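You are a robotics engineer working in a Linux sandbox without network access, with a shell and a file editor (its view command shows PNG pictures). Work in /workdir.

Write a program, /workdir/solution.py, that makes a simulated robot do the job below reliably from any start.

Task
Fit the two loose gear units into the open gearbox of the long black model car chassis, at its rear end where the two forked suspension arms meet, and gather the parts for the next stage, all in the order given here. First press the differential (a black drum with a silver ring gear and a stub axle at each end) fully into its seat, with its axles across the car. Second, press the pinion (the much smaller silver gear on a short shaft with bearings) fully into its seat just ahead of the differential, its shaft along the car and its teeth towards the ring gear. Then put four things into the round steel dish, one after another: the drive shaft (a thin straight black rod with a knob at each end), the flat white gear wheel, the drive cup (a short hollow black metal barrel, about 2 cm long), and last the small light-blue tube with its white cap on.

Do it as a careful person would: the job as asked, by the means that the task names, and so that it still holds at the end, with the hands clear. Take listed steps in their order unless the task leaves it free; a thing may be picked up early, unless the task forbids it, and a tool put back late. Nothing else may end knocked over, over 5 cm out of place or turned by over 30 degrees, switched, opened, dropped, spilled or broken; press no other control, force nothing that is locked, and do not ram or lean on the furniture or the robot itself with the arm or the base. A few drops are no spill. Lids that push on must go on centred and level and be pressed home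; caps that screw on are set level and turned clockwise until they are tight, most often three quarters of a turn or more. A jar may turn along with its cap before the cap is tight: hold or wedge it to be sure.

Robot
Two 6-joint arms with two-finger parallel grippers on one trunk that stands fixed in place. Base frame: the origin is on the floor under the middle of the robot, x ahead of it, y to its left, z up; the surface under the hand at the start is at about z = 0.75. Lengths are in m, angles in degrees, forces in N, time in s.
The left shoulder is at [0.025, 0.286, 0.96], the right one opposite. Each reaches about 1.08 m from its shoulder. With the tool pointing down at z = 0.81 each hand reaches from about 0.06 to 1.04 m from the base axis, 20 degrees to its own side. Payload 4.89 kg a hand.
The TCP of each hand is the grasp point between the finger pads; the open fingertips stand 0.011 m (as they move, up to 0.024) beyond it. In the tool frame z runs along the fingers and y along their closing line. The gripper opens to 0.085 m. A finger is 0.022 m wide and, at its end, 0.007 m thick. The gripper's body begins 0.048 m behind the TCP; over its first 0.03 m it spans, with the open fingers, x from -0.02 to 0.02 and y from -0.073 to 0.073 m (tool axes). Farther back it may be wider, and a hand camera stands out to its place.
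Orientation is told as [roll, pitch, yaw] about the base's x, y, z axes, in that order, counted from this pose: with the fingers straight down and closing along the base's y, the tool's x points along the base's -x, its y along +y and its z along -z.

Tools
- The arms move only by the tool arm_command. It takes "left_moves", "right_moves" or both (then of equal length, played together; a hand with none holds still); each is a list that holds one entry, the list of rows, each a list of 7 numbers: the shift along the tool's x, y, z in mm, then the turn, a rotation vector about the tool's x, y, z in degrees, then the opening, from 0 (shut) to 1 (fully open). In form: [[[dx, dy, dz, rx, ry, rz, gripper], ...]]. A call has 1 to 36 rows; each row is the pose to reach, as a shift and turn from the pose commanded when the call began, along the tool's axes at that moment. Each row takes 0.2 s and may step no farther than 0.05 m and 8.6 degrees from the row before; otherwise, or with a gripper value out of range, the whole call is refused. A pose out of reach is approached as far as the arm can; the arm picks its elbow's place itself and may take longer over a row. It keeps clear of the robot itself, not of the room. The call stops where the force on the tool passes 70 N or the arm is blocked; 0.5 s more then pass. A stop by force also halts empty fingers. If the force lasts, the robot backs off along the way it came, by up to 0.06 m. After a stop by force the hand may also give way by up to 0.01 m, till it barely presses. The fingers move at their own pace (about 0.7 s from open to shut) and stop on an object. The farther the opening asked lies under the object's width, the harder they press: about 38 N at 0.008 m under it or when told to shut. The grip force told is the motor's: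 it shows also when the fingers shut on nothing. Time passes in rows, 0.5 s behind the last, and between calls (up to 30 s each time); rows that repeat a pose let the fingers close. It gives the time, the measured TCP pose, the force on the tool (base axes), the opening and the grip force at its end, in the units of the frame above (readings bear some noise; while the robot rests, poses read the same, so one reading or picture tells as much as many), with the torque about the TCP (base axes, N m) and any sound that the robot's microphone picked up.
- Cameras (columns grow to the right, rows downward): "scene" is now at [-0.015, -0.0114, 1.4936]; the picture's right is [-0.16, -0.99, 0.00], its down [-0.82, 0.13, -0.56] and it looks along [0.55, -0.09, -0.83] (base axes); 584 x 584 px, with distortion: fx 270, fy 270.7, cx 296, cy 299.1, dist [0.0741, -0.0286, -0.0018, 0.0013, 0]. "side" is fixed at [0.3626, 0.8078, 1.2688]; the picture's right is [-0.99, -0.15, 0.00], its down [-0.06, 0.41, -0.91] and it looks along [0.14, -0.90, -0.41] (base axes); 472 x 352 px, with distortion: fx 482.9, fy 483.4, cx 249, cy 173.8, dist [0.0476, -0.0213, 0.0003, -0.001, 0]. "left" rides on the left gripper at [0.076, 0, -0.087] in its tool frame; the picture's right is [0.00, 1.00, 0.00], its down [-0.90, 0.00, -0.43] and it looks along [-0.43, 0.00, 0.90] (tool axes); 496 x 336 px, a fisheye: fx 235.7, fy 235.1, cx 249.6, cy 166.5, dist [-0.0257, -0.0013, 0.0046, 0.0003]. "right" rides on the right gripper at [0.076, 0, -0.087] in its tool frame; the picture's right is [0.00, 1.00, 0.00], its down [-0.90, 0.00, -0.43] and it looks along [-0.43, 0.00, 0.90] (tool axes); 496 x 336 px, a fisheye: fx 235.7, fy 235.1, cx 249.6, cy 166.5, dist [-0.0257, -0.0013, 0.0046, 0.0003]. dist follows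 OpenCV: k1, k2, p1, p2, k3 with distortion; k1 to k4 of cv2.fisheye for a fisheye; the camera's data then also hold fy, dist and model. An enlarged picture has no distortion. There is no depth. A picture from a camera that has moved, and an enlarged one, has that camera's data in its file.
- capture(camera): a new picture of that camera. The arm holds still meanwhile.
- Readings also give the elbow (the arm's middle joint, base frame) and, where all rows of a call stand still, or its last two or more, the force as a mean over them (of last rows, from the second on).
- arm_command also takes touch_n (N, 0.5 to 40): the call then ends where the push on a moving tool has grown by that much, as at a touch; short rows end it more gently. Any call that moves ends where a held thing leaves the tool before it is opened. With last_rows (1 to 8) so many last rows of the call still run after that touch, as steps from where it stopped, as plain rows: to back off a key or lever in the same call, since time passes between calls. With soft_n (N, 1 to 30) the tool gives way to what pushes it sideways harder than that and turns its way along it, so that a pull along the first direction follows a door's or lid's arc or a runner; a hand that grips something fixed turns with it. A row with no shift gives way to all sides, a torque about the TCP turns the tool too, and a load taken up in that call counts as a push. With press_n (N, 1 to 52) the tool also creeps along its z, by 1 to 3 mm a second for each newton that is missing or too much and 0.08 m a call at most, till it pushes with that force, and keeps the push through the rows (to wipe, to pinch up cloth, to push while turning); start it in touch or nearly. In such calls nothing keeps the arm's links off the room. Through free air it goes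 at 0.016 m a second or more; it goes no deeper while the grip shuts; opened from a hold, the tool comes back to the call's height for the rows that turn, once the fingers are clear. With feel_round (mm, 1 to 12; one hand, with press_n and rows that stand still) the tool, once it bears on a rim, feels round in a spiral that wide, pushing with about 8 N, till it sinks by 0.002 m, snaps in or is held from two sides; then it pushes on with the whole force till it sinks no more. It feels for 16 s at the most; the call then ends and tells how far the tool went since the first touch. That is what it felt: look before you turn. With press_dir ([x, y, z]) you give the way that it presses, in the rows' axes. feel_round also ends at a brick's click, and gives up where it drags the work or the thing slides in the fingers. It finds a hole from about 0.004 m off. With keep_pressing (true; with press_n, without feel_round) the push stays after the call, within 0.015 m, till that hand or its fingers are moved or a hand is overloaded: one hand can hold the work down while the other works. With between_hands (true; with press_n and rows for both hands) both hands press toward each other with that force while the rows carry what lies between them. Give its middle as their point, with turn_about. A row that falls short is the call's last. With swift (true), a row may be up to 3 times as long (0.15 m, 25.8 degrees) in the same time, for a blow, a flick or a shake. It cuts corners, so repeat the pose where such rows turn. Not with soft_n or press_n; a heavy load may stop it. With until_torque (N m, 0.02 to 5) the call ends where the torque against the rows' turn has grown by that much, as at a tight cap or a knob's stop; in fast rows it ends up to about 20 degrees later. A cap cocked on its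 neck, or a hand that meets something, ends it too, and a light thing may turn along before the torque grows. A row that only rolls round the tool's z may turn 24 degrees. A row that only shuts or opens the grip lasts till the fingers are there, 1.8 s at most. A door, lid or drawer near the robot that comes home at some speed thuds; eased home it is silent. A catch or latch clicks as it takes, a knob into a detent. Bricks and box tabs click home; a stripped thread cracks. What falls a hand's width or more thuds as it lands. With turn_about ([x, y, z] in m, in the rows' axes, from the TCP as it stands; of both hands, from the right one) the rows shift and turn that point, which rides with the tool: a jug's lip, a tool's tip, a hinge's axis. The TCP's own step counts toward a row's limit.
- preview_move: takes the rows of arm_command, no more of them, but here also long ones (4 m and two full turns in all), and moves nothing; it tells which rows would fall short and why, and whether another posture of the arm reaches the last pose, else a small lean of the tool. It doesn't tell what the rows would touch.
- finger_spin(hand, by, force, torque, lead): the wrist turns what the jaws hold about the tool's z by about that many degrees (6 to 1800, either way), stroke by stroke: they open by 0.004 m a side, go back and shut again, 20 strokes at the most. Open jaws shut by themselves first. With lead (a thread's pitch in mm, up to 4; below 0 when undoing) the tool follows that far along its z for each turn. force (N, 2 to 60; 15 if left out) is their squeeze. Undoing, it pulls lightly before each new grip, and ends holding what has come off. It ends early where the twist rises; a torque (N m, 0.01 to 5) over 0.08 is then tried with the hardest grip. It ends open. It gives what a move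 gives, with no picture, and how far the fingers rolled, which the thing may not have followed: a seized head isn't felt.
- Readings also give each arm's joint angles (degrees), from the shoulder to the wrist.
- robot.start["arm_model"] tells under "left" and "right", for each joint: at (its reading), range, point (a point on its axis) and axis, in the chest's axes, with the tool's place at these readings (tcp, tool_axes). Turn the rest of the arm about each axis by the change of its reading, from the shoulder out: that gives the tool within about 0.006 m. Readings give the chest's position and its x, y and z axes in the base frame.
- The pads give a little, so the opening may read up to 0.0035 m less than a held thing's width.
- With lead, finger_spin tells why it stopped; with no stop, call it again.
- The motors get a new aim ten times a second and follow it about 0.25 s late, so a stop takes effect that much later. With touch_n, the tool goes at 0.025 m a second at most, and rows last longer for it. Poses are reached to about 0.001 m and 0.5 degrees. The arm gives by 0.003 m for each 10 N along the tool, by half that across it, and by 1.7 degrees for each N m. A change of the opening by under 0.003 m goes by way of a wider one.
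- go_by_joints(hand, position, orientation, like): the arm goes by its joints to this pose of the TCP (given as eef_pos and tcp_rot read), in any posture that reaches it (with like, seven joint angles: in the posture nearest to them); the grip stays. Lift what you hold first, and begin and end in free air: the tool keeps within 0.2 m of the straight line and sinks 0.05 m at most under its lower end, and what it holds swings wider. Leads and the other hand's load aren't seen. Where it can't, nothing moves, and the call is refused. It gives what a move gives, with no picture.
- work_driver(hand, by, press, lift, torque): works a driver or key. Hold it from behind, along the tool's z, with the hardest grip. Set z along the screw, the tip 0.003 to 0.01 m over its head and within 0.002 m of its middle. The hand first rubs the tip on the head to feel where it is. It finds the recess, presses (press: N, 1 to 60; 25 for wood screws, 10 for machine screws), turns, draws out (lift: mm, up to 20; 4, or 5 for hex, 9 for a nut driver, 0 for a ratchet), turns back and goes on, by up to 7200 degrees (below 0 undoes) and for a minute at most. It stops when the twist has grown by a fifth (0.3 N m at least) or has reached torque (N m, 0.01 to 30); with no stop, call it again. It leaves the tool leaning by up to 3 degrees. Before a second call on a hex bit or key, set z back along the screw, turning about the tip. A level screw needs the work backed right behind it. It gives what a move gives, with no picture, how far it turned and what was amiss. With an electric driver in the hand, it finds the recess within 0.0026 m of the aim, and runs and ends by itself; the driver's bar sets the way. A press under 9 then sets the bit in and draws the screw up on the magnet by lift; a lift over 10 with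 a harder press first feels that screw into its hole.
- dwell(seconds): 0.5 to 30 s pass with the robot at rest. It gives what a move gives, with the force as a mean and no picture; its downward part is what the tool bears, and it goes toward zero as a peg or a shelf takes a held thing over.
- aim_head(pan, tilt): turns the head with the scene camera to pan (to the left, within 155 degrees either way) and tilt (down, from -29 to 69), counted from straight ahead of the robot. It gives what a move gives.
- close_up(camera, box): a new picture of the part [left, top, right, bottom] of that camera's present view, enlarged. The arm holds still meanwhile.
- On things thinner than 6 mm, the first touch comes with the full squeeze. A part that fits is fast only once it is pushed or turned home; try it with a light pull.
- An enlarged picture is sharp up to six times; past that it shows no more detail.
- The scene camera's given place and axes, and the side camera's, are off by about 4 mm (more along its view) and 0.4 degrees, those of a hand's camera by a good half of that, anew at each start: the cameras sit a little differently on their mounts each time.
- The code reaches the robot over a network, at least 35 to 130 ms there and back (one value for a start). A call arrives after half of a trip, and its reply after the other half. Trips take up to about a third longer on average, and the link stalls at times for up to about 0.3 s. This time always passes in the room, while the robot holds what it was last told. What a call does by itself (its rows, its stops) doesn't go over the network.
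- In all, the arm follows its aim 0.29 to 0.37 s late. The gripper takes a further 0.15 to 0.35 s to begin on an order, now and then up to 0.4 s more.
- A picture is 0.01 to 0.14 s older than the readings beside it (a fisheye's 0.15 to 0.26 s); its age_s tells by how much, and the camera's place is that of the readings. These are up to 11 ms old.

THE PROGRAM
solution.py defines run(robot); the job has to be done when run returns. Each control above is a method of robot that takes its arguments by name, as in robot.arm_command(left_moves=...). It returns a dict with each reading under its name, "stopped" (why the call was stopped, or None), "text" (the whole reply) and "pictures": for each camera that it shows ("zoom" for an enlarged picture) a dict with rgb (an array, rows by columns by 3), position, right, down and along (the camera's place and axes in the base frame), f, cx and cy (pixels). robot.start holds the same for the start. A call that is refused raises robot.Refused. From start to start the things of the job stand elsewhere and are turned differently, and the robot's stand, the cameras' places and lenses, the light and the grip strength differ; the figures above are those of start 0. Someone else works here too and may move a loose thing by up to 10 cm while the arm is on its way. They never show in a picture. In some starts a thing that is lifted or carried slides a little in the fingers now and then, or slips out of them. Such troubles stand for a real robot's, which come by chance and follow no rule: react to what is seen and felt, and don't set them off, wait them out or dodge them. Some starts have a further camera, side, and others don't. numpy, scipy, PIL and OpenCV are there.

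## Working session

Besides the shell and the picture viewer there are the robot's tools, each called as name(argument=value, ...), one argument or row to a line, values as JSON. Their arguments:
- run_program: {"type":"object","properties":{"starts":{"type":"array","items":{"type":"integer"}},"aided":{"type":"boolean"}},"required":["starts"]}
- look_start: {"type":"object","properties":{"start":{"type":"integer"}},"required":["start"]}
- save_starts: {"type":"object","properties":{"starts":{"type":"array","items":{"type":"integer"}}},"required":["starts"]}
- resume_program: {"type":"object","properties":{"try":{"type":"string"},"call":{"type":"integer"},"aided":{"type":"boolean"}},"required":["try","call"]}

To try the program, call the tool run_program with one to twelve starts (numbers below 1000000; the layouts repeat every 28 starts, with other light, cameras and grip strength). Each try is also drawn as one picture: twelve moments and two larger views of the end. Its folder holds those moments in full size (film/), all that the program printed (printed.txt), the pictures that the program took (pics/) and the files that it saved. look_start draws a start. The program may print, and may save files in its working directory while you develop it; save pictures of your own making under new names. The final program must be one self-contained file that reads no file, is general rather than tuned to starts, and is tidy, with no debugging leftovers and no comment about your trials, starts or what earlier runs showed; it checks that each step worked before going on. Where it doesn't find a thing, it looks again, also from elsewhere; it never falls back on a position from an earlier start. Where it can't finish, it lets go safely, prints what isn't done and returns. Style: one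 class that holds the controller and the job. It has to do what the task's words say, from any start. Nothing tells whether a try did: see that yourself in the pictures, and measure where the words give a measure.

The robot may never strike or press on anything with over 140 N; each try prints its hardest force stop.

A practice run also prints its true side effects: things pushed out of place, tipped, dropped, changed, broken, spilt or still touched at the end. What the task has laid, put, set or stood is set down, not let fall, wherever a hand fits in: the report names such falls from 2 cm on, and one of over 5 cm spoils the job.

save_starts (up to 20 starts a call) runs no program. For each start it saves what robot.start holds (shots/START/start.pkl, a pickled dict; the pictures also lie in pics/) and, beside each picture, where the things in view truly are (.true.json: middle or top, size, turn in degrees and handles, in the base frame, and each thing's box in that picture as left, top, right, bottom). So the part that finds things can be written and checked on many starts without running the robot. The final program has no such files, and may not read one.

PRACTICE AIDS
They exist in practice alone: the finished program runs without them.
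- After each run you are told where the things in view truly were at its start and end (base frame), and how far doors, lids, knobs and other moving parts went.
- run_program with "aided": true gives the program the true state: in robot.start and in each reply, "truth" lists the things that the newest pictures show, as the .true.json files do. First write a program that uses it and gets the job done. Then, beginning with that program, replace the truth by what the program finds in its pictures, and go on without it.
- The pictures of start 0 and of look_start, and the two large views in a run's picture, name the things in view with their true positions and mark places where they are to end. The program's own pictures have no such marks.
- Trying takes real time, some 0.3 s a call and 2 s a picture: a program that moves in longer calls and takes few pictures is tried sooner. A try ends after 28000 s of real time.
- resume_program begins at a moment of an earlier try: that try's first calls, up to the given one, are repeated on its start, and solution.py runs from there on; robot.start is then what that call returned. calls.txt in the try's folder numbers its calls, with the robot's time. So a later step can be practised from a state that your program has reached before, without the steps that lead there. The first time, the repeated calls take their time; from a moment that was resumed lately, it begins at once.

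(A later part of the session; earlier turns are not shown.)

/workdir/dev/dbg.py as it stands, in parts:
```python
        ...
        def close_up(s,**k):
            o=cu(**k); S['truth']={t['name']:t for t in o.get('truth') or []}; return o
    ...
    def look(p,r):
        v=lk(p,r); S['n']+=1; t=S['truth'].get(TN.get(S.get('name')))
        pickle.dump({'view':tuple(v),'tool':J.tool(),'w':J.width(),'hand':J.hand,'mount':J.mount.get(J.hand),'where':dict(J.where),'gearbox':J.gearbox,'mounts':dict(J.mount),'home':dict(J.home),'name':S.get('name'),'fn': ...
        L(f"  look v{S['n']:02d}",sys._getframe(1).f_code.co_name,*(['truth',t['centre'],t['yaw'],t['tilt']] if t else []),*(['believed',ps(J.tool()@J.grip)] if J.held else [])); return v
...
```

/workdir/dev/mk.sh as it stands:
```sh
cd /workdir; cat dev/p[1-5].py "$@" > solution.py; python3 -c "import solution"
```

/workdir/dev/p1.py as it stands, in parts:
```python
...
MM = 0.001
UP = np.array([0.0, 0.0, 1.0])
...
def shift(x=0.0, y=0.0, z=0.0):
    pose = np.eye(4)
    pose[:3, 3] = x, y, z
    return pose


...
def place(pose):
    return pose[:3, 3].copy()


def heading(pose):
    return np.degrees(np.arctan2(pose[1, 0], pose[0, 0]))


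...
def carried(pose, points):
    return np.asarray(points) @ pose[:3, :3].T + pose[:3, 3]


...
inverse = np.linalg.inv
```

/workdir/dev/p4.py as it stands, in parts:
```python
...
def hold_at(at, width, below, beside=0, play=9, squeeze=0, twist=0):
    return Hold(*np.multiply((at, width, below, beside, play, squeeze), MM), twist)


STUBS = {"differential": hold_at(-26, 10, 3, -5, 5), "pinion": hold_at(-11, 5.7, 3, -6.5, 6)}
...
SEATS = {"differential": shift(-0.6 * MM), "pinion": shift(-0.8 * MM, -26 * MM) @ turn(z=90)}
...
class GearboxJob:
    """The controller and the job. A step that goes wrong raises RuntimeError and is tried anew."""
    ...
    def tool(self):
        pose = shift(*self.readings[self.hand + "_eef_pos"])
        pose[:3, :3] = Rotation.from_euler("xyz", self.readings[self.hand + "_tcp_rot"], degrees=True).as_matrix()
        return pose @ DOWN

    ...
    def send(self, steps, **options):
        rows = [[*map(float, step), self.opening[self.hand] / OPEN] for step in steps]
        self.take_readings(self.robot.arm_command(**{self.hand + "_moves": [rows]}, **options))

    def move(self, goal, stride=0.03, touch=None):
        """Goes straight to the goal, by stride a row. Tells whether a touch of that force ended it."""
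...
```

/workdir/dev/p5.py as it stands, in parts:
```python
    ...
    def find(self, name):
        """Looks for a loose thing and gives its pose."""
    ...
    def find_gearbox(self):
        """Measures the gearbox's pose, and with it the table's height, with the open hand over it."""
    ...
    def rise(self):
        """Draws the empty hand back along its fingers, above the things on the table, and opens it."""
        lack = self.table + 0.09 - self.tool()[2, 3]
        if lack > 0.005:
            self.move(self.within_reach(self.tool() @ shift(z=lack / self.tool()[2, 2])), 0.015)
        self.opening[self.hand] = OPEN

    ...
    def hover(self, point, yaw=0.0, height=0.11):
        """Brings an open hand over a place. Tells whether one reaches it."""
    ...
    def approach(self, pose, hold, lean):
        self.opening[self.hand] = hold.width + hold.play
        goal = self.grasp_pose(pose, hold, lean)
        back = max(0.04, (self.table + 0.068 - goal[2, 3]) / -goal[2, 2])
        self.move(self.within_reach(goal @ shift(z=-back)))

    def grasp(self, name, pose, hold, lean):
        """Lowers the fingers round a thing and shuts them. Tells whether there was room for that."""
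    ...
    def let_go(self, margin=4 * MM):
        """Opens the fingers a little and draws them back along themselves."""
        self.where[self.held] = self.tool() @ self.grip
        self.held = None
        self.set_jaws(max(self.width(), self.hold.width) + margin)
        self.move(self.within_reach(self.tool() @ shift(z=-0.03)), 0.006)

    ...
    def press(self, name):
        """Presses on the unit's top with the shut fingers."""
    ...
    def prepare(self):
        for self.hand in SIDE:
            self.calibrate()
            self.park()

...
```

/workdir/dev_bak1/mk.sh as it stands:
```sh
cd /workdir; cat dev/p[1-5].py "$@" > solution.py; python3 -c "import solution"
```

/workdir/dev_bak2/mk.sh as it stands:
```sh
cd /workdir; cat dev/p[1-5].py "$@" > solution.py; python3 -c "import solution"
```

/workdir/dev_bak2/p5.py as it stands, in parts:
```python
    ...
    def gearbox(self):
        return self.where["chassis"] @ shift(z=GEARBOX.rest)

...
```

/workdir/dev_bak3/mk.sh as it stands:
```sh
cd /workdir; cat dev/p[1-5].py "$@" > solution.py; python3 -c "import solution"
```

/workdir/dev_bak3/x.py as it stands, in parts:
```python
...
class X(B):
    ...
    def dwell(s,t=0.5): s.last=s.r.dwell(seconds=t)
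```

```bash
cd /workdir && cat > dev/e_insp4.py <<'EOF'


def run(robot):
    for c in ('scene','left','right'): robot.start.setdefault('pictures',{})[c]=robot.capture(camera=c)['pictures'][c]
    J=GearboxJob(robot); J.prepare(); J.find_gearbox()
    def truth():
        return {t['name']:t for t in robot.close_up(camera=J.hand,box=[150,120,350,320]).get('truth') or []}
    v=J.look(place(J.gearbox@shift(y=-0.01)),0.045); cv2.imwrite('insp_gearbox.png',v.rgb[...,::-1])
    T=truth(); out=[J.hand]
    for n,k in (('differential','differential'),('pinion','pinion in its bearings')):
        if k in T: out.append(f"{n} {np.round(carried(inverse(J.gearbox@SEATS[n]),T[k]['centre'])*1000,1)} tilt{T[k]['tilt']}")
    name='differential'; pose=J.gearbox@SEATS[name]; hold=hold_at(-26,10,2.5,-5,5,squeeze=7.5); J.snapped=False
    J.approach(pose,hold,0.0); ok=J.grasp(name,pose,hold,0.0)
    if ok:
        s=J.tool(); up=s[:3,:3].T@UP; loads=[]
        for h in range(4):
            J.send([[*up*0.5,0,0,0],[*up*1.0,0,0,0],[*up*1.0,0,0,0]])
            loads.append(round(-np.mean([robot.dwell(seconds=2)[J.hand+'_wrist_force'][2] for _ in range(3)]),1))
        c=truth().get('model car chassis',{})
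        out.append(f"pull {[float(x) for x in loads]} N chassis z{c.get('centre',[0]*3)[2]} tilt{c.get('tilt')}"+' SNAP DURING PULL'*J.snapped)
        J.send([[*up*-k,0,0,0] for k in (1,2,3,4,4)]); J.let_go(); J.rise()
    name='pinion'; pose=J.gearbox@SEATS[name]
    J.find_gearbox(); pose=J.gearbox@SEATS[name]
    J.snapped=False; J.hover(place(pose),heading(pose),0.09); J.press(name); out.append(f"re-press pinion: {'SNAPPED ONLY NOW' if J.snapped else 'silent'}"); J.rise()
    J.snapped=False; J.approach(pose,STUBS[name],0.0)
    if J.grasp(name,pose,STUBS[name],0.0):
        s=J.tool(); J.move(shift(z=3*MM)@s,0.001); J.move(s,0.001); J.let_go(); J.press(name)
        out.append(f"pinion levered loose, same press: {'snap' if J.snapped else 'silent'}"); J.rise()
    d=J.find('dish'); J.hover(place(d),0,0.09); v=J.look(place(d),0.06); cv2.imwrite('insp_dish.png',v.rgb[...,::-1])
    print('INSPECT',' | '.join(out))
EOF
sh dev/mk.sh dev/e_insp4.py && echo built
```

```text
built
```

resume_program(
  try="085_start705",
  call=332,
  aided=true,
)

```text
start 705: the program ran to its end; ended at 821 s after 94 calls; force stops 0; side effects: none; picture: runs/086_start705/film.png
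truly, at the start (base frame, m): model car chassis middle [0.893, -0.221, 0.766], turned -179.0 degrees; drive shaft middle [0.519, -0.268, 0.753], turned -166.0 degrees; steel parts dish middle [0.437, 0.041, 0.76], turned 57.0 degrees; spur gear middle [0.341, -0.242, 0.752], turned 33.0 degrees; drive cup middle [0.804, 0.082, 0.756], turned 47.0 degrees; thread lock tube middle [0.729, 0.188, 0.756], turned 39.0 degrees; white cap middle [0.71, 0.211, 0.758], turned 39.0 degrees; small screwdriver middle [0.635, 0.264, 0.758], turned 7.0 degrees; cocktail stick middle [0.773, 0.192, 0.751], turned -18.0 degrees; 3 mm silver hex key middle [0.612, 0.309, 0.751], turned -10.0 degrees; art brush middle [0.665, 0.38, 0.755], turned 2.0 degrees; gearbox cover middle [0.738, -0.232, 0.761], turned 176.0 degrees; model rear wing middle [0.74, -0.45, 0.781], turned -6.0 degrees; art brush middle [0.65, 0.408, 0.755], turned -1.0 degrees; grease pot lid middle [0.8, 0.42, 0.779], turned -80.0 degrees; crown gear middle [0.617, -0.1, 0.765], turned to -0.0 degrees (shut 0.0, open 360.0)
truly, at the end (base frame, m): model car chassis middle [0.892, -0.219, 0.766], turned -179.0 degrees; drive shaft middle [0.435, 0.032, 0.758], turned -178.0 degrees; steel parts dish middle [0.437, 0.041, 0.76], turned 57.0 degrees; spur gear middle [0.436, 0.062, 0.756], turned 114.0 degrees; drive cup middle [0.436, 0.016, 0.76], turned -1.0 degrees; thread lock tube middle [0.437, 0.042, 0.761], turned -94.0 degrees; grub screw middle [0.438, 0.02, 0.764], turned to 0.0 degrees (shut 0.0, open 400.0); white cap middle [0.466, 0.04, 0.76], turned -94.0 degrees; steel washer middle [0.425, 0.017, 0.755], turned 97.0 degrees; steel washer middle [0.41, 0.032, 0.754], turned 57.0 degrees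; instruction sheet middle [0.385, 0.65, 0.75], its own corners [[0.273, 0.713, 0.75], [0.288, 0.565, 0.75], [0.497, 0.587, 0.75], [0.482, 0.734, 0.75]], 100% lying open; 2 mm black hex key middle [0.7, 0.025, 0.751], turned -102.0 degrees; parts scale tare button middle [0.579, 0.495, 0.769], slid to -0.0 (shut 0.0, open 0.002); small screwdriver middle [0.635, 0.264, 0.758], turned 7.0 degrees; 3 mm silver hex key middle [0.612, 0.309, 0.751], turned -10.0 degrees; parts scale middle [0.665, 0.55, 0.759], turned -90.0 degrees
truly, parts that move: crown gear turns from 0 (shut) to 360 (open) degrees: -0 at the start, -78.7 to -0 on the way, -77.7 at the end; parts scale tare button slides from 0 (shut) to 2 (open) mm: -0 at the start, -0 to -0 on the way, -0 at the end; shock absorber rod slides from 0 (shut) to 11 (open) mm: -0 at the start, -0 to -0 on the way, -0 at the end; tester switch slides from 0 (shut) to 10 (open) mm: 0 at the start, 0 to 0 on the way, 0 at the end; tester knob turns from 0 (shut) to 135 (open) degrees: 45 at the start, 45 to 45 on the way, 45 at the end; right suspension arm turns from 0 (shut) to 22 (open) degrees: -0 at the start, -0 to -0 on the way, -0 at the end; left suspension arm turns from 0 (shut) to 22 (open) degrees: -0 at the start, -0 to -0 on the way, -0 at the end; pinion shaft turns from 0 (shut) to 360 (open) degrees: -0 at the start, -12 to 0.1 on the way, -6.9 at the end
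INSPECT right | differential [ 0.4 -0.1  0.5] tilt0 | pinion [-0.1 -0.4  0.5] tilt0 | pull [-0.0, 0.1, -0.3, 3.0] N chassis z0.768 tilt2 | re-press pinion: silent | pinion levered loose, same press: snap
```

resume_program(
  try="085_start709",
  call=272,
  aided=true,
)

```text
start 709: the program ran to its end; ended at 664 s after 94 calls; force stops 0; side effects: none; picture: runs/087_start709/film.png
truly, at the start (base frame, m): model car chassis middle [0.893, -0.271, 0.766], turned -179.0 degrees; drive shaft middle [0.494, -0.22, 0.753], turned -174.0 degrees; steel parts dish middle [0.499, -0.025, 0.76], turned -102.0 degrees; spur gear middle [0.42, -0.237, 0.752], turned -84.0 degrees; drive cup middle [0.804, 0.032, 0.756], turned 47.0 degrees; thread lock tube middle [0.729, 0.138, 0.756], turned 39.0 degrees; white cap middle [0.71, 0.161, 0.758], turned 39.0 degrees; small screwdriver middle [0.635, 0.214, 0.758], turned 7.0 degrees; 3 mm silver hex key middle [0.612, 0.259, 0.751], turned -10.0 degrees; cocktail stick middle [0.773, 0.142, 0.751], turned -18.0 degrees; gearbox cover middle [0.738, -0.282, 0.761], turned 176.0 degrees; model rear wing middle [0.74, -0.5, 0.781], turned -6.0 degrees; art brush middle [0.665, 0.33, 0.755], turned 2.0 degrees; art brush middle [0.65, 0.358, 0.755], turned -1.0 degrees; cocktail stick middle [0.835, 0.175, 0.751], turned -59.0 degrees; crown gear middle [0.617, -0.15, 0.765], turned to -0.0 degrees (shut 0.0, open 360.0)
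truly, at the end (base frame, m): model car chassis middle [0.888, -0.269, 0.766], turned 180.0 degrees; drive shaft middle [0.499, -0.037, 0.757], turned -180.0 degrees; steel parts dish middle [0.499, -0.025, 0.76], turned -102.0 degrees; spur gear middle [0.497, -0.002, 0.758], turned -2.0 degrees; drive cup middle [0.498, -0.049, 0.76], turned 0.0 degrees; thread lock tube middle [0.497, -0.024, 0.76], turned -95.0 degrees; grub screw middle [0.5, -0.045, 0.764], turned to 0.0 degrees (shut 0.0, open 400.0); white cap middle [0.527, -0.027, 0.762], turned -95.0 degrees; steel washer middle [0.502, 0.001, 0.755], turned -62.0 degrees; steel washer middle [0.521, -0.007, 0.755], turned -102.0 degrees; 2 mm black hex key middle [0.7, -0.025, 0.751], turned -102.0 degrees; instruction sheet middle [0.385, 0.6, 0.75], its own corners [[0.273, 0.663, 0.75], [0.288, 0.515, 0.75], [0.497, 0.537, 0.75], [0.482, 0.684, 0.75]], 100% lying open; small screwdriver middle [0.635, 0.214, 0.758], turned 7.0 degrees; parts scale tare button middle [0.579, 0.445, 0.769], slid to -0.0 (shut 0.0, open 0.002); 3 mm silver hex key middle [0.612, 0.259, 0.751], turned -10.0 degrees; cocktail stick middle [0.773, 0.142, 0.751], turned -18.0 degrees
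truly, parts that move: crown gear turns from 0 (shut) to 360 (open) degrees: -0 at the start, -0.3 to 10.7 on the way, 9.8 at the end; parts scale tare button slides from 0 (shut) to 2 (open) mm: -0 at the start, -0 to -0 on the way, -0 at the end; tester switch slides from 0 (shut) to 10 (open) mm: 0 at the start, 0 to 0 on the way, 0 at the end; shock absorber rod slides from 0 (shut) to 11 (open) mm: -0 at the start, -0 to -0 on the way, -0 at the end; tester knob turns from 0 (shut) to 135 (open) degrees: 45 at the start, 45 to 45 on the way, 45 at the end; left suspension arm turns from 0 (shut) to 22 (open) degrees: -0 at the start, -0 to -0 on the way, -0 at the end; right suspension arm turns from 0 (shut) to 22 (open) degrees: -0 at the start, -0 to -0 on the way, -0 at the end; pinion shaft turns from 0 (shut) to 360 (open) degrees: -0 at the start, -2.8 to -0 on the way, -0.7 at the end
INSPECT right | differential [ 0.6 -0.1 -0.3] tilt0 | pinion [-0.1  0.1 -0.3] tilt0 | pull [0.3, 2.3, 1.9, 2.7] N chassis z0.767 tilt2 | re-press pinion: silent | pinion levered loose, same press: snap
```

resume_program(
  try="085_start721",
  call=296,
  aided=true,
)

```text
start 721: the program ran to its end; ended at 730 s after 92 calls; force stops 0; side effects: none; picture: runs/088_start721/film.png
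truly, at the start (base frame, m): model car chassis middle [0.893, -0.221, 0.766], turned -179.0 degrees; drive shaft middle [0.494, -0.151, 0.753], turned -4.0 degrees; steel parts dish middle [0.49, -0.038, 0.76], turned -106.0 degrees; spur gear middle [0.398, -0.238, 0.752], turned 108.0 degrees; drive cup middle [0.804, 0.082, 0.756], turned 47.0 degrees; thread lock tube middle [0.729, 0.188, 0.756], turned 39.0 degrees; small screwdriver middle [0.635, 0.264, 0.758], turned 7.0 degrees; model rear wing middle [0.74, -0.45, 0.781], turned -6.0 degrees; 3 mm silver hex key middle [0.612, 0.309, 0.751], turned -10.0 degrees; gearbox cover middle [0.738, -0.232, 0.761], turned 176.0 degrees; hub carrier middle [0.568, -0.514, 0.766], turned -70.0 degrees; crown gear middle [0.617, -0.1, 0.765], turned to -0.0 degrees (shut 0.0, open 360.0); white cap middle [0.71, 0.211, 0.758], turned 39.0 degrees; pinion shaft middle [0.6, 0.001, 0.756], turned to -0.0 degrees (shut 0.0, open 360.0); steel washer middle [0.494, -0.012, 0.755], turned -66.0 degrees; hub carrier middle [0.567, -0.562, 0.766], turned -120.0 degrees
truly, at the end (base frame, m): model car chassis middle [0.892, -0.221, 0.766], turned -179.0 degrees; drive shaft middle [0.489, -0.048, 0.757], turned 0.0 degrees; steel parts dish middle [0.49, -0.038, 0.76], turned -106.0 degrees; spur gear middle [0.491, -0.015, 0.758], turned -171.0 degrees; drive cup middle [0.49, -0.066, 0.76], turned 0.0 degrees; thread lock tube middle [0.486, -0.037, 0.76], turned -94.0 degrees; grub screw middle [0.492, -0.061, 0.764], turned to 0.0 degrees (shut 0.0, open 400.0); white cap middle [0.516, -0.039, 0.762], turned -94.0 degrees; steel washer middle [0.494, -0.012, 0.755], turned -66.0 degrees; steel washer middle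 [0.513, -0.022, 0.755], turned -106.0 degrees; 2 mm black hex key middle [0.7, 0.025, 0.751], turned -102.0 degrees; instruction sheet middle [0.385, 0.65, 0.75], its own corners [[0.273, 0.713, 0.75], [0.288, 0.565, 0.75], [0.497, 0.587, 0.75], [0.482, 0.734, 0.75]], 100% lying open; parts scale tare button middle [0.579, 0.495, 0.769], slid to -0.0 (shut 0.0, open 0.002); gearbox cover middle [0.738, -0.232, 0.761], turned 176.0 degrees; small screwdriver middle [0.635, 0.264, 0.758], turned 7.0 degrees; parts scale middle [0.665, 0.55, 0.759], turned -90.0 degrees
truly, parts that move: crown gear turns from 0 (shut) to 360 (open) degrees: -0 at the start, -63.1 to 0.5 on the way, -57.4 at the end; pinion shaft turns from 0 (shut) to 360 (open) degrees: -0 at the start, -0 to 8.5 on the way, 5.4 at the end; parts scale tare button slides from 0 (shut) to 2 (open) mm: -0 at the start, -0 to -0 on the way, -0 at the end; shock absorber rod slides from 0 (shut) to 11 (open) mm: -0 at the start, -0 to -0 on the way, -0 at the end; tester switch slides from 0 (shut) to 10 (open) mm: 0 at the start, 0 to 0 on the way, 0 at the end; tester knob turns from 0 (shut) to 135 (open) degrees: 45 at the start, 45 to 45 on the way, 45 at the end; right suspension arm turns from 0 (shut) to 22 (open) degrees: -0 at the start, -0 to -0 on the way, -0 at the end; left suspension arm turns from 0 (shut) to 22 (open) degrees: -0 at the start, -0 to -0 on the way, -0 at the end
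INSPECT right | differential [0.8 0.3 0.1] tilt0 | pinion [0.3 0.4 0.1] tilt0 | pull [1.4, 0.8, 1.7, 2.7] N chassis z0.768 tilt3 | re-press pinion: silent | pinion levered loose, same press: snap
```

resume_program(
  try="085_start706",
  call=271,
  aided=true,
)

```text
start 706: the program ran to its end; ended at 701 s after 95 calls; force stops 0; side effects: none; picture: runs/089_start706/film.png
truly, at the start (base frame, m): model car chassis middle [0.893, -0.221, 0.766], turned -179.0 degrees; drive shaft middle [0.495, -0.163, 0.753], turned -35.0 degrees; steel parts dish middle [0.494, 0.062, 0.76], turned -158.0 degrees; spur gear middle [0.424, -0.192, 0.752], turned 164.0 degrees; drive cup middle [0.804, 0.082, 0.756], turned 47.0 degrees; thread lock tube middle [0.729, 0.188, 0.756], turned 39.0 degrees; small screwdriver middle [0.635, 0.264, 0.758], turned 7.0 degrees; 3 mm silver hex key middle [0.612, 0.309, 0.751], turned -10.0 degrees; white cap middle [0.71, 0.211, 0.758], turned 39.0 degrees; art brush middle [0.665, 0.38, 0.755], turned 2.0 degrees; model rear wing middle [0.74, -0.45, 0.781], turned -6.0 degrees; art brush middle [0.65, 0.408, 0.755], turned -1.0 degrees; gearbox cover middle [0.738, -0.232, 0.761], turned 176.0 degrees; steel washer middle [0.517, 0.075, 0.755], turned -118.0 degrees; parts scale tare button middle [0.579, 0.495, 0.769], slid to -0.0 (shut 0.0, open 0.002); grease pot lid middle [0.8, 0.42, 0.779], turned -80.0 degrees
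truly, at the end (base frame, m): model car chassis middle [0.892, -0.221, 0.766], turned -179.0 degrees; drive shaft middle [0.494, 0.053, 0.758], turned 0.0 degrees; steel parts dish middle [0.494, 0.062, 0.76], turned -158.0 degrees; spur gear middle [0.492, 0.085, 0.756], turned -143.0 degrees; drive cup middle [0.494, 0.033, 0.76], turned 0.0 degrees; thread lock tube middle [0.492, 0.063, 0.76], turned -94.0 degrees; grub screw middle [0.496, 0.038, 0.764], turned to 0.0 degrees (shut 0.0, open 400.0); white cap middle [0.522, 0.061, 0.762], turned -94.0 degrees; steel washer middle [0.517, 0.074, 0.755], turned -118.0 degrees; steel washer middle [0.522, 0.054, 0.755], turned -157.0 degrees; small screwdriver middle [0.635, 0.264, 0.758], turned 7.0 degrees; 3 mm silver hex key middle [0.612, 0.309, 0.751], turned -10.0 degrees; hub carrier middle [0.567, -0.562, 0.766], turned -120.0 degrees; hub carrier middle [0.568, -0.514, 0.766], turned -70.0 degrees; model shock absorber middle [0.566, -0.615, 0.757], turned -90.0 degrees; model shock absorber middle [0.566, -0.65, 0.757], turned -90.0 degrees
truly, parts that move: parts scale tare button slides from 0 (shut) to 2 (open) mm: -0 at the start, -0 to -0 on the way, -0 at the end; tester switch slides from 0 (shut) to 10 (open) mm: 0 at the start, 0 to 0 on the way, 0 at the end; shock absorber rod slides from 0 (shut) to 11 (open) mm: -0 at the start, -0 to -0 on the way, -0 at the end; tester knob turns from 0 (shut) to 135 (open) degrees: 45 at the start, 45 to 45 on the way, 45 at the end; right suspension arm turns from 0 (shut) to 22 (open) degrees: -0 at the start, -0 to -0 on the way, -0 at the end; left suspension arm turns from 0 (shut) to 22 (open) degrees: -0 at the start, -0 to -0 on the way, -0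 at the end; crown gear turns from 0 (shut) to 360 (open) degrees: -0 at the start, -0 to 6.4 on the way, 4.9 at the end; pinion shaft turns from 0 (shut) to 360 (open) degrees: -0 at the start, -5 to 0.2 on the way, -1.6 at the end
INSPECT right | differential [1.  0.  0.5] tilt0 | pinion [0.  0.1 0.5] tilt0 | pull [0.2, 2.2, 2.0, 2.3] N chassis z0.768 tilt3 | re-press pinion: silent | pinion levered loose, same press: snap
```

resume_program(
  try="085_start704",
  call=215,
  aided=true,
)

```text
start 704: the program ran to its end; ended at 601 s after 98 calls; force stops 0; side effects: none; picture: runs/090_start704/film.png
truly, at the start (base frame, m): model car chassis middle [0.843, -0.171, 0.766], turned -179.0 degrees; drive shaft middle [0.426, -0.194, 0.753], turned -95.0 degrees; steel parts dish middle [0.412, 0.085, 0.76], turned -140.0 degrees; spur gear middle [0.367, -0.22, 0.752], turned -103.0 degrees; drive cup middle [0.754, 0.132, 0.756], turned 47.0 degrees; thread lock tube middle [0.679, 0.238, 0.756], turned 39.0 degrees; model rear wing middle [0.69, -0.4, 0.781], turned -6.0 degrees; nine volt battery middle [0.669, -0.529, 0.778], turned -90.0 degrees; white cap middle [0.66, 0.261, 0.758], turned 39.0 degrees; tester knob middle [0.62, -0.545, 0.782], turned to 45.0 degrees (shut 0.0, open 135.0); grease pot lid middle [0.75, 0.47, 0.779], turned -80.0 degrees; tester switch middle [0.59, -0.54, 0.78], slid to 0.0 (shut 0.0, open 0.01); art brush middle [0.615, 0.43, 0.755], turned 2.0 degrees; small screwdriver middle [0.585, 0.314, 0.758], turned 7.0 degrees; wheel nut middle [0.515, -0.465, 0.78], turned -70.0 degrees; cocktail stick middle [0.723, 0.242, 0.751], turned -18.0 degrees
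truly, at the end (base frame, m): model car chassis middle [0.842, -0.169, 0.766], turned -179.0 degrees; drive shaft middle [0.411, 0.075, 0.757], turned 180.0 degrees; steel parts dish middle [0.412, 0.085, 0.76], turned -140.0 degrees; spur gear middle [0.411, 0.108, 0.756], turned -25.0 degrees; drive cup middle [0.41, 0.058, 0.76], turned 0.0 degrees; thread lock tube middle [0.411, 0.087, 0.76], turned -90.0 degrees; grub screw middle [0.413, 0.062, 0.764], turned to 0.0 degrees (shut 0.0, open 400.0); white cap middle [0.44, 0.087, 0.762], turned -90.0 degrees; steel washer middle [0.43, 0.104, 0.755], turned -100.0 degrees; steel washer middle [0.441, 0.085, 0.755], turned -140.0 degrees; 2 mm black hex key middle [0.65, 0.075, 0.751], turned -102.0 degrees; parts scale tare button middle [0.529, 0.545, 0.769], slid to -0.0 (shut 0.0, open 0.002); small screwdriver middle [0.585, 0.314, 0.758], turned 7.0 degrees; instruction sheet middle [0.335, 0.7, 0.75], its own corners [[0.223, 0.763, 0.75], [0.238, 0.615, 0.75], [0.447, 0.637, 0.75], [0.432, 0.784, 0.75]], 100% lying open; parts scale middle [0.615, 0.6, 0.759], turned -90.0 degrees; 3 mm silver hex key middle [0.562, 0.359, 0.751], turned -10.0 degrees
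truly, parts that move: tester knob turns from 0 (shut) to 135 (open) degrees: 45 at the start, 45 to 45 on the way, 45 at the end; tester switch slides from 0 (shut) to 10 (open) mm: 0 at the start, 0 to 0 on the way, 0 at the end; parts scale tare button slides from 0 (shut) to 2 (open) mm: -0 at the start, -0 to -0 on the way, -0 at the end; shock absorber rod slides from 0 (shut) to 11 (open) mm: -0 at the start, -0 to -0 on the way, -0 at the end; right suspension arm turns from 0 (shut) to 22 (open) degrees: -0 at the start, -0 to -0 on the way, -0 at the end; left suspension arm turns from 0 (shut) to 22 (open) degrees: -0 at the start, -0 to -0 on the way, -0 at the end; crown gear turns from 0 (shut) to 360 (open) degrees: -0 at the start, -1.4 to 2.3 on the way, 2 at the end; pinion shaft turns from 0 (shut) to 360 (open) degrees: -0 at the start, -0 to 11 on the way, 10.1 at the end
INSPECT left | differential [0.8 0.  0.6] tilt0 | pinion [0.  0.3 0.6] tilt0 | pull [-0.4, 2.1, 2.6, 2.9] N chassis z0.767 tilt2 | re-press pinion: silent | pinion levered loose, same press: snap
```

resume_program(
  try="085_start707",
  call=214,
  aided=true,
)

```text
start 707: the program ran to its end; ended at 599 s after 98 calls; force stops 0; side effects: none; picture: runs/091_start707/film.png
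truly, at the start (base frame, m): model car chassis middle [0.843, -0.171, 0.766], turned -179.0 degrees; drive shaft middle [0.387, -0.112, 0.753], turned -24.0 degrees; steel parts dish middle [0.453, -0.011, 0.76], turned 72.0 degrees; spur gear middle [0.36, -0.231, 0.752], turned 116.0 degrees; drive cup middle [0.754, 0.132, 0.756], turned 47.0 degrees; thread lock tube middle [0.679, 0.238, 0.756], turned 39.0 degrees; gearbox cover middle [0.688, -0.182, 0.761], turned 176.0 degrees; model rear wing middle [0.69, -0.4, 0.781], turned -6.0 degrees; small screwdriver middle [0.585, 0.314, 0.758], turned 7.0 degrees; crown gear middle [0.567, -0.05, 0.765], turned to -0.0 degrees (shut 0.0, open 360.0); white cap middle [0.66, 0.261, 0.758], turned 39.0 degrees; differential middle [0.564, -0.05, 0.764], turned 180.0 degrees; 3 mm silver hex key middle [0.562, 0.359, 0.751], turned -10.0 degrees; art brush middle [0.615, 0.43, 0.755], turned 2.0 degrees; cocktail stick middle [0.723, 0.242, 0.751], turned -18.0 degrees; wheel nut middle [0.515, -0.465, 0.78], turned -70.0 degrees
truly, at the end (base frame, m): model car chassis middle [0.842, -0.171, 0.766], turned -179.0 degrees; drive shaft middle [0.453, -0.02, 0.757], turned 0.0 degrees; steel parts dish middle [0.453, -0.011, 0.76], turned 72.0 degrees; spur gear middle [0.453, 0.011, 0.756], turned -164.0 degrees; drive cup middle [0.452, -0.035, 0.761], turned 1.0 degrees; thread lock tube middle [0.452, -0.01, 0.76], turned -96.0 degrees; grub screw middle [0.454, -0.03, 0.765], turned to 0.0 degrees (shut 0.0, open 400.0); white cap middle [0.481, -0.014, 0.762], turned -96.0 degrees; steel washer middle [0.448, -0.038, 0.755], turned 112.0 degrees; steel washer middle [0.43, -0.027, 0.755], turned 72.0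 degrees; 2 mm black hex key middle [0.65, 0.075, 0.751], turned -102.0 degrees; parts scale tare button middle [0.529, 0.545, 0.769], slid to -0.0 (shut 0.0, open 0.002); instruction sheet middle [0.335, 0.7, 0.75], its own corners [[0.223, 0.763, 0.75], [0.238, 0.615, 0.75], [0.447, 0.637, 0.75], [0.432, 0.784, 0.75]], 100% lying open; gearbox cover middle [0.688, -0.182, 0.761], turned 176.0 degrees; parts scale middle [0.615, 0.6, 0.759], turned -90.0 degrees; art brush middle [0.6, 0.458, 0.755], turned -1.0 degrees
truly, parts that move: crown gear turns from 0 (shut) to 360 (open) degrees: -0 at the start, -1.7 to -0 on the way, -0.3 at the end; parts scale tare button slides from 0 (shut) to 2 (open) mm: -0 at the start, -0 to -0 on the way, -0 at the end; shock absorber rod slides from 0 (shut) to 11 (open) mm: -0 at the start, -0 to -0 on the way, -0 at the end; tester switch slides from 0 (shut) to 10 (open) mm: 0 at the start, 0 to 0 on the way, 0 at the end; right suspension arm turns from 0 (shut) to 22 (open) degrees: -0 at the start, -0 to -0 on the way, -0 at the end; left suspension arm turns from 0 (shut) to 22 (open) degrees: -0 at the start, -0 to -0 on the way, -0 at the end; pinion shaft turns from 0 (shut) to 360 (open) degrees: -0 at the start, -1.9 to 3.1 on the way, 3.1 at the end; tester knob turns from 0 (shut) to 135 (open) degrees: 45 at the start, 45 to 45 on the way, 45 at the end
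INSPECT left | differential [ 1.7 -0.1 -0.4] tilt0 | pinion [-0.1 -0.7 -0.4] tilt0 | pull [-0.0, 0.3, 2.0, 2.9] N chassis z0.768 tilt3 | re-press pinion: silent | pinion levered loose, same press: snap
```

resume_program(
  try="085_start710",
  call=208,
  aided=true,
)

```text
start 710: the program ran to its end; ended at 599 s after 95 calls; force stops 0; side effects: none; picture: runs/092_start710/film.png
truly, at the start (base frame, m): model car chassis middle [0.843, -0.171, 0.766], turned -179.0 degrees; drive shaft middle [0.433, -0.164, 0.753], turned -172.0 degrees; steel parts dish middle [0.444, 0.025, 0.76], turned 40.0 degrees; spur gear middle [0.403, -0.237, 0.752], turned -141.0 degrees; drive cup middle [0.754, 0.132, 0.756], turned 47.0 degrees; thread lock tube middle [0.679, 0.238, 0.756], turned 39.0 degrees; white cap middle [0.66, 0.261, 0.758], turned 39.0 degrees; cocktail stick middle [0.723, 0.242, 0.751], turned -18.0 degrees; model rear wing middle [0.69, -0.4, 0.781], turned -6.0 degrees; small screwdriver middle [0.585, 0.314, 0.758], turned 7.0 degrees; cocktail stick middle [0.785, 0.275, 0.751], turned -59.0 degrees; cocktail stick middle [0.8, 0.28, 0.751], turned -50.0 degrees; 2 mm black hex key middle [0.65, 0.075, 0.751], turned -102.0 degrees; 3 mm silver hex key middle [0.562, 0.359, 0.751], turned -10.0 degrees; gearbox cover middle [0.688, -0.182, 0.761], turned 176.0 degrees; art brush middle [0.615, 0.43, 0.755], turned 2.0 degrees
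truly, at the end (base frame, m): model car chassis middle [0.843, -0.172, 0.766], turned -179.0 degrees; drive shaft middle [0.444, 0.015, 0.757], turned -180.0 degrees; steel parts dish middle [0.444, 0.025, 0.76], turned 40.0 degrees; spur gear middle [0.443, 0.049, 0.756], turned -56.0 degrees; drive cup middle [0.443, 0.001, 0.76], turned 0.0 degrees; thread lock tube middle [0.443, 0.028, 0.76], turned -94.0 degrees; grub screw middle [0.445, 0.006, 0.764], turned to 0.0 degrees (shut 0.0, open 400.0); white cap middle [0.473, 0.027, 0.762], turned -94.0 degrees; steel washer middle [0.416, 0.024, 0.755], turned 40.0 degrees; steel washer middle [0.424, 0.004, 0.755], turned 79.0 degrees; 2 mm black hex key middle [0.65, 0.075, 0.751], turned -102.0 degrees; parts scale tare button middle [0.529, 0.545, 0.769], slid to -0.0 (shut 0.0, open 0.002); instruction sheet middle [0.335, 0.7, 0.75], its own corners [[0.223, 0.763, 0.75], [0.238, 0.615, 0.75], [0.447, 0.637, 0.75], [0.432, 0.784, 0.75]], 100% lying open; parts scale middle [0.615, 0.6, 0.759], turned -90.0 degrees; small screwdriver middle [0.585, 0.314, 0.758], turned 7.0 degrees; gearbox cover middle [0.688, -0.182, 0.761], turned 176.0 degrees
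truly, parts that move: parts scale tare button slides from 0 (shut) to 2 (open) mm: -0 at the start, -0 to -0 on the way, -0 at the end; tester knob turns from 0 (shut) to 135 (open) degrees: 45 at the start, 45 to 45 on the way, 45 at the end; shock absorber rod slides from 0 (shut) to 11 (open) mm: -0 at the start, -0 to -0 on the way, -0 at the end; tester switch slides from 0 (shut) to 10 (open) mm: 0 at the start, 0 to 0 on the way, 0 at the end; left suspension arm turns from 0 (shut) to 22 (open) degrees: -0 at the start, -0 to -0 on the way, -0 at the end; right suspension arm turns from 0 (shut) to 22 (open) degrees: -0 at the start, -0 to -0 on the way, -0 at the end; crown gear turns from 0 (shut) to 360 (open) degrees: -0 at the start, -17.2 to -0 on the way, -10.9 at the end; pinion shaft turns from 0 (shut) to 360 (open) degrees: -0 at the start, -42.7 to -0 on the way, -23.8 at the end
INSPECT left | differential [1.3 0.1 0.3] tilt0 | pinion [ 0.1 -0.1  0.3] tilt0 | pull [-0.3, -0.4, -1.1, -0.3] N chassis z0.766 tilt0 | re-press pinion: silent | pinion levered loose, same press: snap
```

resume_program(
  try="085_start711",
  call=222,
  aided=true,
)

```text
start 711: the program ran to its end; ended at 609 s after 97 calls; force stops 0; side effects: none; picture: runs/093_start711/film.png
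truly, at the start (base frame, m): model car chassis middle [0.893, -0.271, 0.766], turned -179.0 degrees; drive shaft middle [0.483, -0.195, 0.753], turned 45.0 degrees; steel parts dish middle [0.507, -0.033, 0.76], turned -70.0 degrees; spur gear middle [0.404, -0.292, 0.752], turned -95.0 degrees; drive cup middle [0.804, 0.032, 0.756], turned 47.0 degrees; thread lock tube middle [0.729, 0.138, 0.756], turned 39.0 degrees; small screwdriver middle [0.635, 0.214, 0.758], turned 7.0 degrees; white cap middle [0.71, 0.161, 0.758], turned 39.0 degrees; 3 mm silver hex key middle [0.612, 0.259, 0.751], turned -10.0 degrees; gearbox cover middle [0.738, -0.282, 0.761], turned 176.0 degrees; crown gear middle [0.617, -0.15, 0.765], turned to -0.0 degrees (shut 0.0, open 360.0); differential middle [0.614, -0.15, 0.764], turned 180.0 degrees; cocktail stick middle [0.773, 0.142, 0.751], turned -18.0 degrees; art brush middle [0.665, 0.33, 0.755], turned 2.0 degrees; model rear wing middle [0.74, -0.5, 0.781], turned -6.0 degrees; steel washer middle [0.517, -0.006, 0.755], turned -70.0 degrees
truly, at the end (base frame, m): model car chassis middle [0.892, -0.27, 0.766], turned -179.0 degrees; drive shaft middle [0.506, -0.043, 0.757], turned 0.0 degrees; steel parts dish middle [0.507, -0.032, 0.76], turned -71.0 degrees; spur gear middle [0.508, -0.009, 0.758], turned -2.0 degrees; drive cup middle [0.504, -0.057, 0.76], turned -1.0 degrees; thread lock tube middle [0.504, -0.03, 0.76], turned -91.0 degrees; grub screw middle [0.507, -0.053, 0.764], turned to 0.0 degrees (shut 0.0, open 400.0); white cap middle [0.534, -0.03, 0.762], turned -91.0 degrees; steel washer middle [0.496, -0.008, 0.755], turned -33.0 degrees; steel washer middle [0.517, -0.005, 0.755], turned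 -71.0 degrees; 2 mm black hex key middle [0.7, -0.025, 0.751], turned -102.0 degrees; instruction sheet middle [0.385, 0.6, 0.75], its own corners [[0.273, 0.663, 0.75], [0.288, 0.515, 0.75], [0.497, 0.537, 0.75], [0.482, 0.684, 0.75]], 100% lying open; small screwdriver middle [0.635, 0.214, 0.758], turned 7.0 degrees; parts scale tare button middle [0.579, 0.445, 0.769], slid to -0.0 (shut 0.0, open 0.002); 3 mm silver hex key middle [0.612, 0.259, 0.751], turned -10.0 degrees; cocktail stick middle [0.773, 0.142, 0.751], turned -18.0 degrees
truly, parts that move: crown gear turns from 0 (shut) to 360 (open) degrees: -0 at the start, -0.6 to 2.4 on the way, 2 at the end; parts scale tare button slides from 0 (shut) to 2 (open) mm: -0 at the start, -0 to -0 on the way, -0 at the end; shock absorber rod slides from 0 (shut) to 11 (open) mm: -0 at the start, -0 to -0 on the way, -0 at the end; tester switch slides from 0 (shut) to 10 (open) mm: 0 at the start, 0 to 0 on the way, 0 at the end; right suspension arm turns from 0 (shut) to 22 (open) degrees: -0 at the start, -0 to -0 on the way, -0 at the end; left suspension arm turns from 0 (shut) to 22 (open) degrees: -0 at the start, -0 to -0 on the way, -0 at the end; pinion shaft turns from 0 (shut) to 360 (open) degrees: -0 at the start, -0 to 8.9 on the way, 7.2 at the end; tester knob turns from 0 (shut) to 135 (open) degrees: 45 at the start, 45 to 45 on the way, 45 at the end
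INSPECT right | differential [0.9 0.  0.5] tilt0 | pinion [0.  0.2 0.5] tilt0 | pull [-0.2, 2.5, 2.3, 2.4] N chassis z0.767 tilt2 | re-press pinion: silent | pinion levered loose, same press: snap
```

resume_program(
  try="085_start717",
  call=217,
  aided=true,
)

```text
start 717: the program ran to its end; ended at 602 s after 101 calls; force stops 0; side effects: none; picture: runs/094_start717/film.png
truly, at the start (base frame, m): model car chassis middle [0.893, -0.171, 0.766], turned -179.0 degrees; drive shaft middle [0.353, -0.113, 0.753], turned -12.0 degrees; steel parts dish middle [0.438, -0.009, 0.76], turned 53.0 degrees; spur gear middle [0.319, -0.188, 0.752], turned -152.0 degrees; drive cup middle [0.804, 0.132, 0.756], turned 47.0 degrees; thread lock tube middle [0.729, 0.238, 0.756], turned 39.0 degrees; art brush middle [0.665, 0.43, 0.755], turned 2.0 degrees; grease pot lid middle [0.8, 0.47, 0.779], turned -80.0 degrees; white cap middle [0.71, 0.261, 0.758], turned 39.0 degrees; art brush middle [0.65, 0.458, 0.755], turned -1.0 degrees; 3 mm silver hex key middle [0.612, 0.359, 0.751], turned -10.0 degrees; small screwdriver middle [0.635, 0.314, 0.758], turned 7.0 degrees; grease pot middle [0.8, 0.47, 0.765], turned -80.0 degrees; blue cap middle [0.98, 0.42, 0.848], turned -75.0 degrees; parts scale tare button middle [0.579, 0.545, 0.769], slid to -0.0 (shut 0.0, open 0.002); parts scale middle [0.665, 0.6, 0.759], turned -90.0 degrees
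truly, at the end (base frame, m): model car chassis middle [0.891, -0.171, 0.766], turned -180.0 degrees; drive shaft middle [0.437, -0.018, 0.758], turned 0.0 degrees; steel parts dish middle [0.438, -0.009, 0.76], turned 53.0 degrees; spur gear middle [0.438, 0.014, 0.756], turned -82.0 degrees; drive cup middle [0.437, -0.038, 0.76], turned 0.0 degrees; thread lock tube middle [0.437, -0.009, 0.76], turned -92.0 degrees; grub screw middle [0.439, -0.033, 0.764], turned to 0.0 degrees (shut 0.0, open 400.0); white cap middle [0.467, -0.009, 0.761], turned -92.0 degrees; steel washer middle [0.425, -0.031, 0.755], turned 93.0 degrees; steel washer middle [0.41, -0.016, 0.754], turned 53.0 degrees; parts scale tare button middle [0.579, 0.545, 0.769], slid to -0.0 (shut 0.0, open 0.002); instruction sheet middle [0.385, 0.7, 0.75], its own corners [[0.273, 0.763, 0.75], [0.288, 0.615, 0.75], [0.497, 0.637, 0.75], [0.482, 0.784, 0.75]], 100% lying open; parts scale middle [0.665, 0.6, 0.759], turned -90.0 degrees; gearbox cover middle [0.738, -0.182, 0.761], turned 176.0 degrees; art brush middle [0.65, 0.458, 0.755], turned -1.0 degrees; small screwdriver middle [0.635, 0.314, 0.758], turned 7.0 degrees
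truly, parts that move: parts scale tare button slides from 0 (shut) to 2 (open) mm: -0 at the start, -0 to -0 on the way, -0 at the end; crown gear turns from 0 (shut) to 360 (open) degrees: -0 at the start, -0.8 to 1.1 on the way, 1 at the end; shock absorber rod slides from 0 (shut) to 11 (open) mm: -0 at the start, -0 to -0 on the way, -0 at the end; tester switch slides from 0 (shut) to 10 (open) mm: 0 at the start, 0 to 0 on the way, 0 at the end; tester knob turns from 0 (shut) to 135 (open) degrees: 45 at the start, 45 to 45 on the way, 45 at the end; right suspension arm turns from 0 (shut) to 22 (open) degrees: -0 at the start, -0 to -0 on the way, -0 at the end; left suspension arm turns from 0 (shut) to 22 (open) degrees: -0 at the start, -0 to -0 on the way, -0 at the end; pinion shaft turns from 0 (shut) to 360 (open) degrees: -0 at the start, -9.3 to 4.5 on the way, 4.5 at the end
INSPECT left | differential [0.9 0.1 0.1] tilt0 | pinion [ 0.1 -0.8  0.1] tilt0 | pull [-1.2, 2.6, 2.6, 2.8] N chassis z0.766 tilt1 | re-press pinion: silent | pinion levered loose, same press: snap
```

resume_program(
  try="085_start719",
  call=213,
  aided=true,
)

```text
start 719: the program ran to its end; ended at 570 s after 93 calls; force stops 0; side effects: none; picture: runs/095_start719/film.png
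truly, at the start (base frame, m): model car chassis middle [0.843, -0.221, 0.766], turned -179.0 degrees; drive shaft middle [0.42, -0.284, 0.753], turned 145.0 degrees; steel parts dish middle [0.44, -0.059, 0.76], turned 14.0 degrees; spur gear middle [0.341, -0.293, 0.752], turned -40.0 degrees; drive cup middle [0.754, 0.082, 0.756], turned 47.0 degrees; thread lock tube middle [0.679, 0.188, 0.756], turned 39.0 degrees; white cap middle [0.66, 0.211, 0.758], turned 39.0 degrees; small screwdriver middle [0.585, 0.264, 0.758], turned 7.0 degrees; pinion shaft middle [0.55, 0.001, 0.756], turned to -0.0 degrees (shut 0.0, open 360.0); pinion in its bearings middle [0.55, 0.0, 0.756], turned -180.0 degrees; 3 mm silver hex key middle [0.562, 0.309, 0.751], turned -10.0 degrees; crown gear middle [0.567, -0.1, 0.765], turned to -0.0 degrees (shut 0.0, open 360.0); differential middle [0.564, -0.1, 0.764], turned 180.0 degrees; gearbox cover middle [0.688, -0.232, 0.761], turned 176.0 degrees; steel washer middle [0.415, -0.068, 0.755], turned 54.0 degrees; right suspension arm middle [0.792, -0.031, 0.779], turned to -0.0 degrees (shut 0.0, open 22.0)
truly, at the end (base frame, m): model car chassis middle [0.842, -0.221, 0.766], turned -179.0 degrees; drive shaft middle [0.439, -0.069, 0.758], turned -180.0 degrees; steel parts dish middle [0.44, -0.059, 0.76], turned 14.0 degrees; spur gear middle [0.441, -0.037, 0.756], turned 42.0 degrees; drive cup middle [0.44, -0.085, 0.76], turned 0.0 degrees; thread lock tube middle [0.439, -0.058, 0.76], turned -91.0 degrees; grub screw middle [0.442, -0.081, 0.764], turned to 0.0 degrees (shut 0.0, open 400.0); white cap middle [0.469, -0.058, 0.761], turned -91.0 degrees; steel washer middle [0.415, -0.069, 0.755], turned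 54.0 degrees; steel washer middle [0.414, -0.047, 0.755], turned 14.0 degrees; 2 mm black hex key middle [0.65, 0.025, 0.751], turned -102.0 degrees; parts scale tare button middle [0.529, 0.495, 0.769], slid to -0.0 (shut 0.0, open 0.002); instruction sheet middle [0.335, 0.65, 0.75], its own corners [[0.223, 0.713, 0.75], [0.238, 0.565, 0.75], [0.447, 0.587, 0.75], [0.432, 0.735, 0.75]], 100% lying open; parts scale middle [0.615, 0.55, 0.759], turned -90.0 degrees; gearbox cover middle [0.688, -0.232, 0.761], turned 176.0 degrees; art brush middle [0.6, 0.408, 0.755], turned -1.0 degrees
truly, parts that move: pinion shaft turns from 0 (shut) to 360 (open) degrees: -0 at the start, -0.3 to 1.2 on the way, 1.2 at the end; crown gear turns from 0 (shut) to 360 (open) degrees: -0 at the start, -0.2 to 3.3 on the way, 3.3 at the end; right suspension arm turns from 0 (shut) to 22 (open) degrees: -0 at the start, -0 to -0 on the way, -0 at the end; parts scale tare button slides from 0 (shut) to 2 (open) mm: -0 at the start, -0 to -0 on the way, -0 at the end; shock absorber rod slides from 0 (shut) to 11 (open) mm: -0 at the start, -0 to -0 on the way, -0 at the end; tester switch slides from 0 (shut) to 10 (open) mm: 0 at the start, 0 to 0 on the way, 0 at the end; left suspension arm turns from 0 (shut) to 22 (open) degrees: -0 at the start, -0 to -0 on the way, -0 at the end; grub screw turns from 0 (shut) to 400 (open) degrees: 0 at the start, 0 to 0 on the way, 0 at the end
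INSPECT right | differential [ 0.7 -0.3 -0.4] tilt0 | pinion [-0.3  0.4 -0.4] tilt0 | pull [2.4, 2.7, 2.5, 2.4] N chassis z0.767 tilt1 | re-press pinion: silent | pinion levered loose, same press: snap
```

resume_program(
  try="085_start723",
  call=205,
  aided=true,
)

```text
start 723: the program ran to its end; ended at 560 s after 92 calls; force stops 0; side effects: none; picture: runs/096_start723/film.png
truly, at the start (base frame, m): model car chassis middle [0.893, -0.271, 0.766], turned -179.0 degrees; drive shaft middle [0.504, -0.285, 0.753], turned 165.0 degrees; steel parts dish middle [0.419, -0.074, 0.76], turned -64.0 degrees; spur gear middle [0.375, -0.316, 0.752], turned 27.0 degrees; drive cup middle [0.804, 0.032, 0.756], turned 47.0 degrees; thread lock tube middle [0.729, 0.138, 0.756], turned 39.0 degrees; gearbox cover middle [0.738, -0.282, 0.761], turned 176.0 degrees; crown gear middle [0.617, -0.15, 0.765], turned to -0.0 degrees (shut 0.0, open 360.0); differential middle [0.614, -0.15, 0.764], turned 180.0 degrees; model rear wing middle [0.74, -0.5, 0.781], turned -6.0 degrees; pinion shaft middle [0.6, -0.049, 0.756], turned to -0.0 degrees (shut 0.0, open 360.0); pinion in its bearings middle [0.6, -0.05, 0.756], turned 180.0 degrees; small screwdriver middle [0.635, 0.214, 0.758], turned 7.0 degrees; hub carrier middle [0.568, -0.564, 0.766], turned -70.0 degrees; white cap middle [0.71, 0.161, 0.758], turned 39.0 degrees; 2 mm black hex key middle [0.7, -0.025, 0.751], turned -102.0 degrees
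truly, at the end (base frame, m): model car chassis middle [0.893, -0.271, 0.766], turned -179.0 degrees; drive shaft middle [0.419, -0.082, 0.757], turned -180.0 degrees; steel parts dish middle [0.419, -0.074, 0.76], turned -64.0 degrees; spur gear middle [0.42, -0.051, 0.758], turned 124.0 degrees; drive cup middle [0.417, -0.103, 0.76], turned 0.0 degrees; thread lock tube middle [0.417, -0.073, 0.76], turned -94.0 degrees; grub screw middle [0.42, -0.098, 0.764], turned to 0.0 degrees (shut 0.0, open 400.0); white cap middle [0.447, -0.074, 0.762], turned -94.0 degrees; steel washer middle [0.405, -0.052, 0.755], turned -23.0 degrees; steel washer middle [0.425, -0.046, 0.755], turned -64.0 degrees; instruction sheet middle [0.385, 0.6, 0.75], its own corners [[0.273, 0.663, 0.75], [0.288, 0.515, 0.75], [0.497, 0.537, 0.75], [0.482, 0.684, 0.75]], 100% lying open; 2 mm black hex key middle [0.7, -0.025, 0.751], turned -102.0 degrees; parts scale tare button middle [0.579, 0.445, 0.769], slid to -0.0 (shut 0.0, open 0.002); small screwdriver middle [0.635, 0.214, 0.758], turned 7.0 degrees; parts scale middle [0.665, 0.5, 0.759], turned -90.0 degrees; gearbox cover middle [0.738, -0.282, 0.761], turned 176.0 degrees
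truly, parts that move: crown gear turns from 0 (shut) to 360 (open) degrees: -0 at the start, -0.3 to 4.8 on the way, 3.7 at the end; pinion shaft turns from 0 (shut) to 360 (open) degrees: -0 at the start, -2.7 to 3.6 on the way, 1.4 at the end; parts scale tare button slides from 0 (shut) to 2 (open) mm: -0 at the start, -0 to -0 on the way, -0 at the end; shock absorber rod slides from 0 (shut) to 11 (open) mm: -0 at the start, -0 to -0 on the way, -0 at the end; tester switch slides from 0 (shut) to 10 (open) mm: 0 at the start, 0 to 0 on the way, 0 at the end; tester knob turns from 0 (shut) to 135 (open) degrees: 45 at the start, 45 to 45 on the way, 45 at the end; right suspension arm turns from 0 (shut) to 22 (open) degrees: -0 at the start, -0 to -0 on the way, -0 at the end; left suspension arm turns from 0 (shut) to 22 (open) degrees: -0 at the start, -0 to -0 on the way, -0 at the end
INSPECT right | differential [ 1.2 -0.3  0.2] tilt0 | pinion [-0.2 -0.1  0.2] tilt0 | pull [2.7, 2.8, 2.6, 3.0] N chassis z0.768 tilt3 | re-press pinion: silent | pinion levered loose, same press: snap
```

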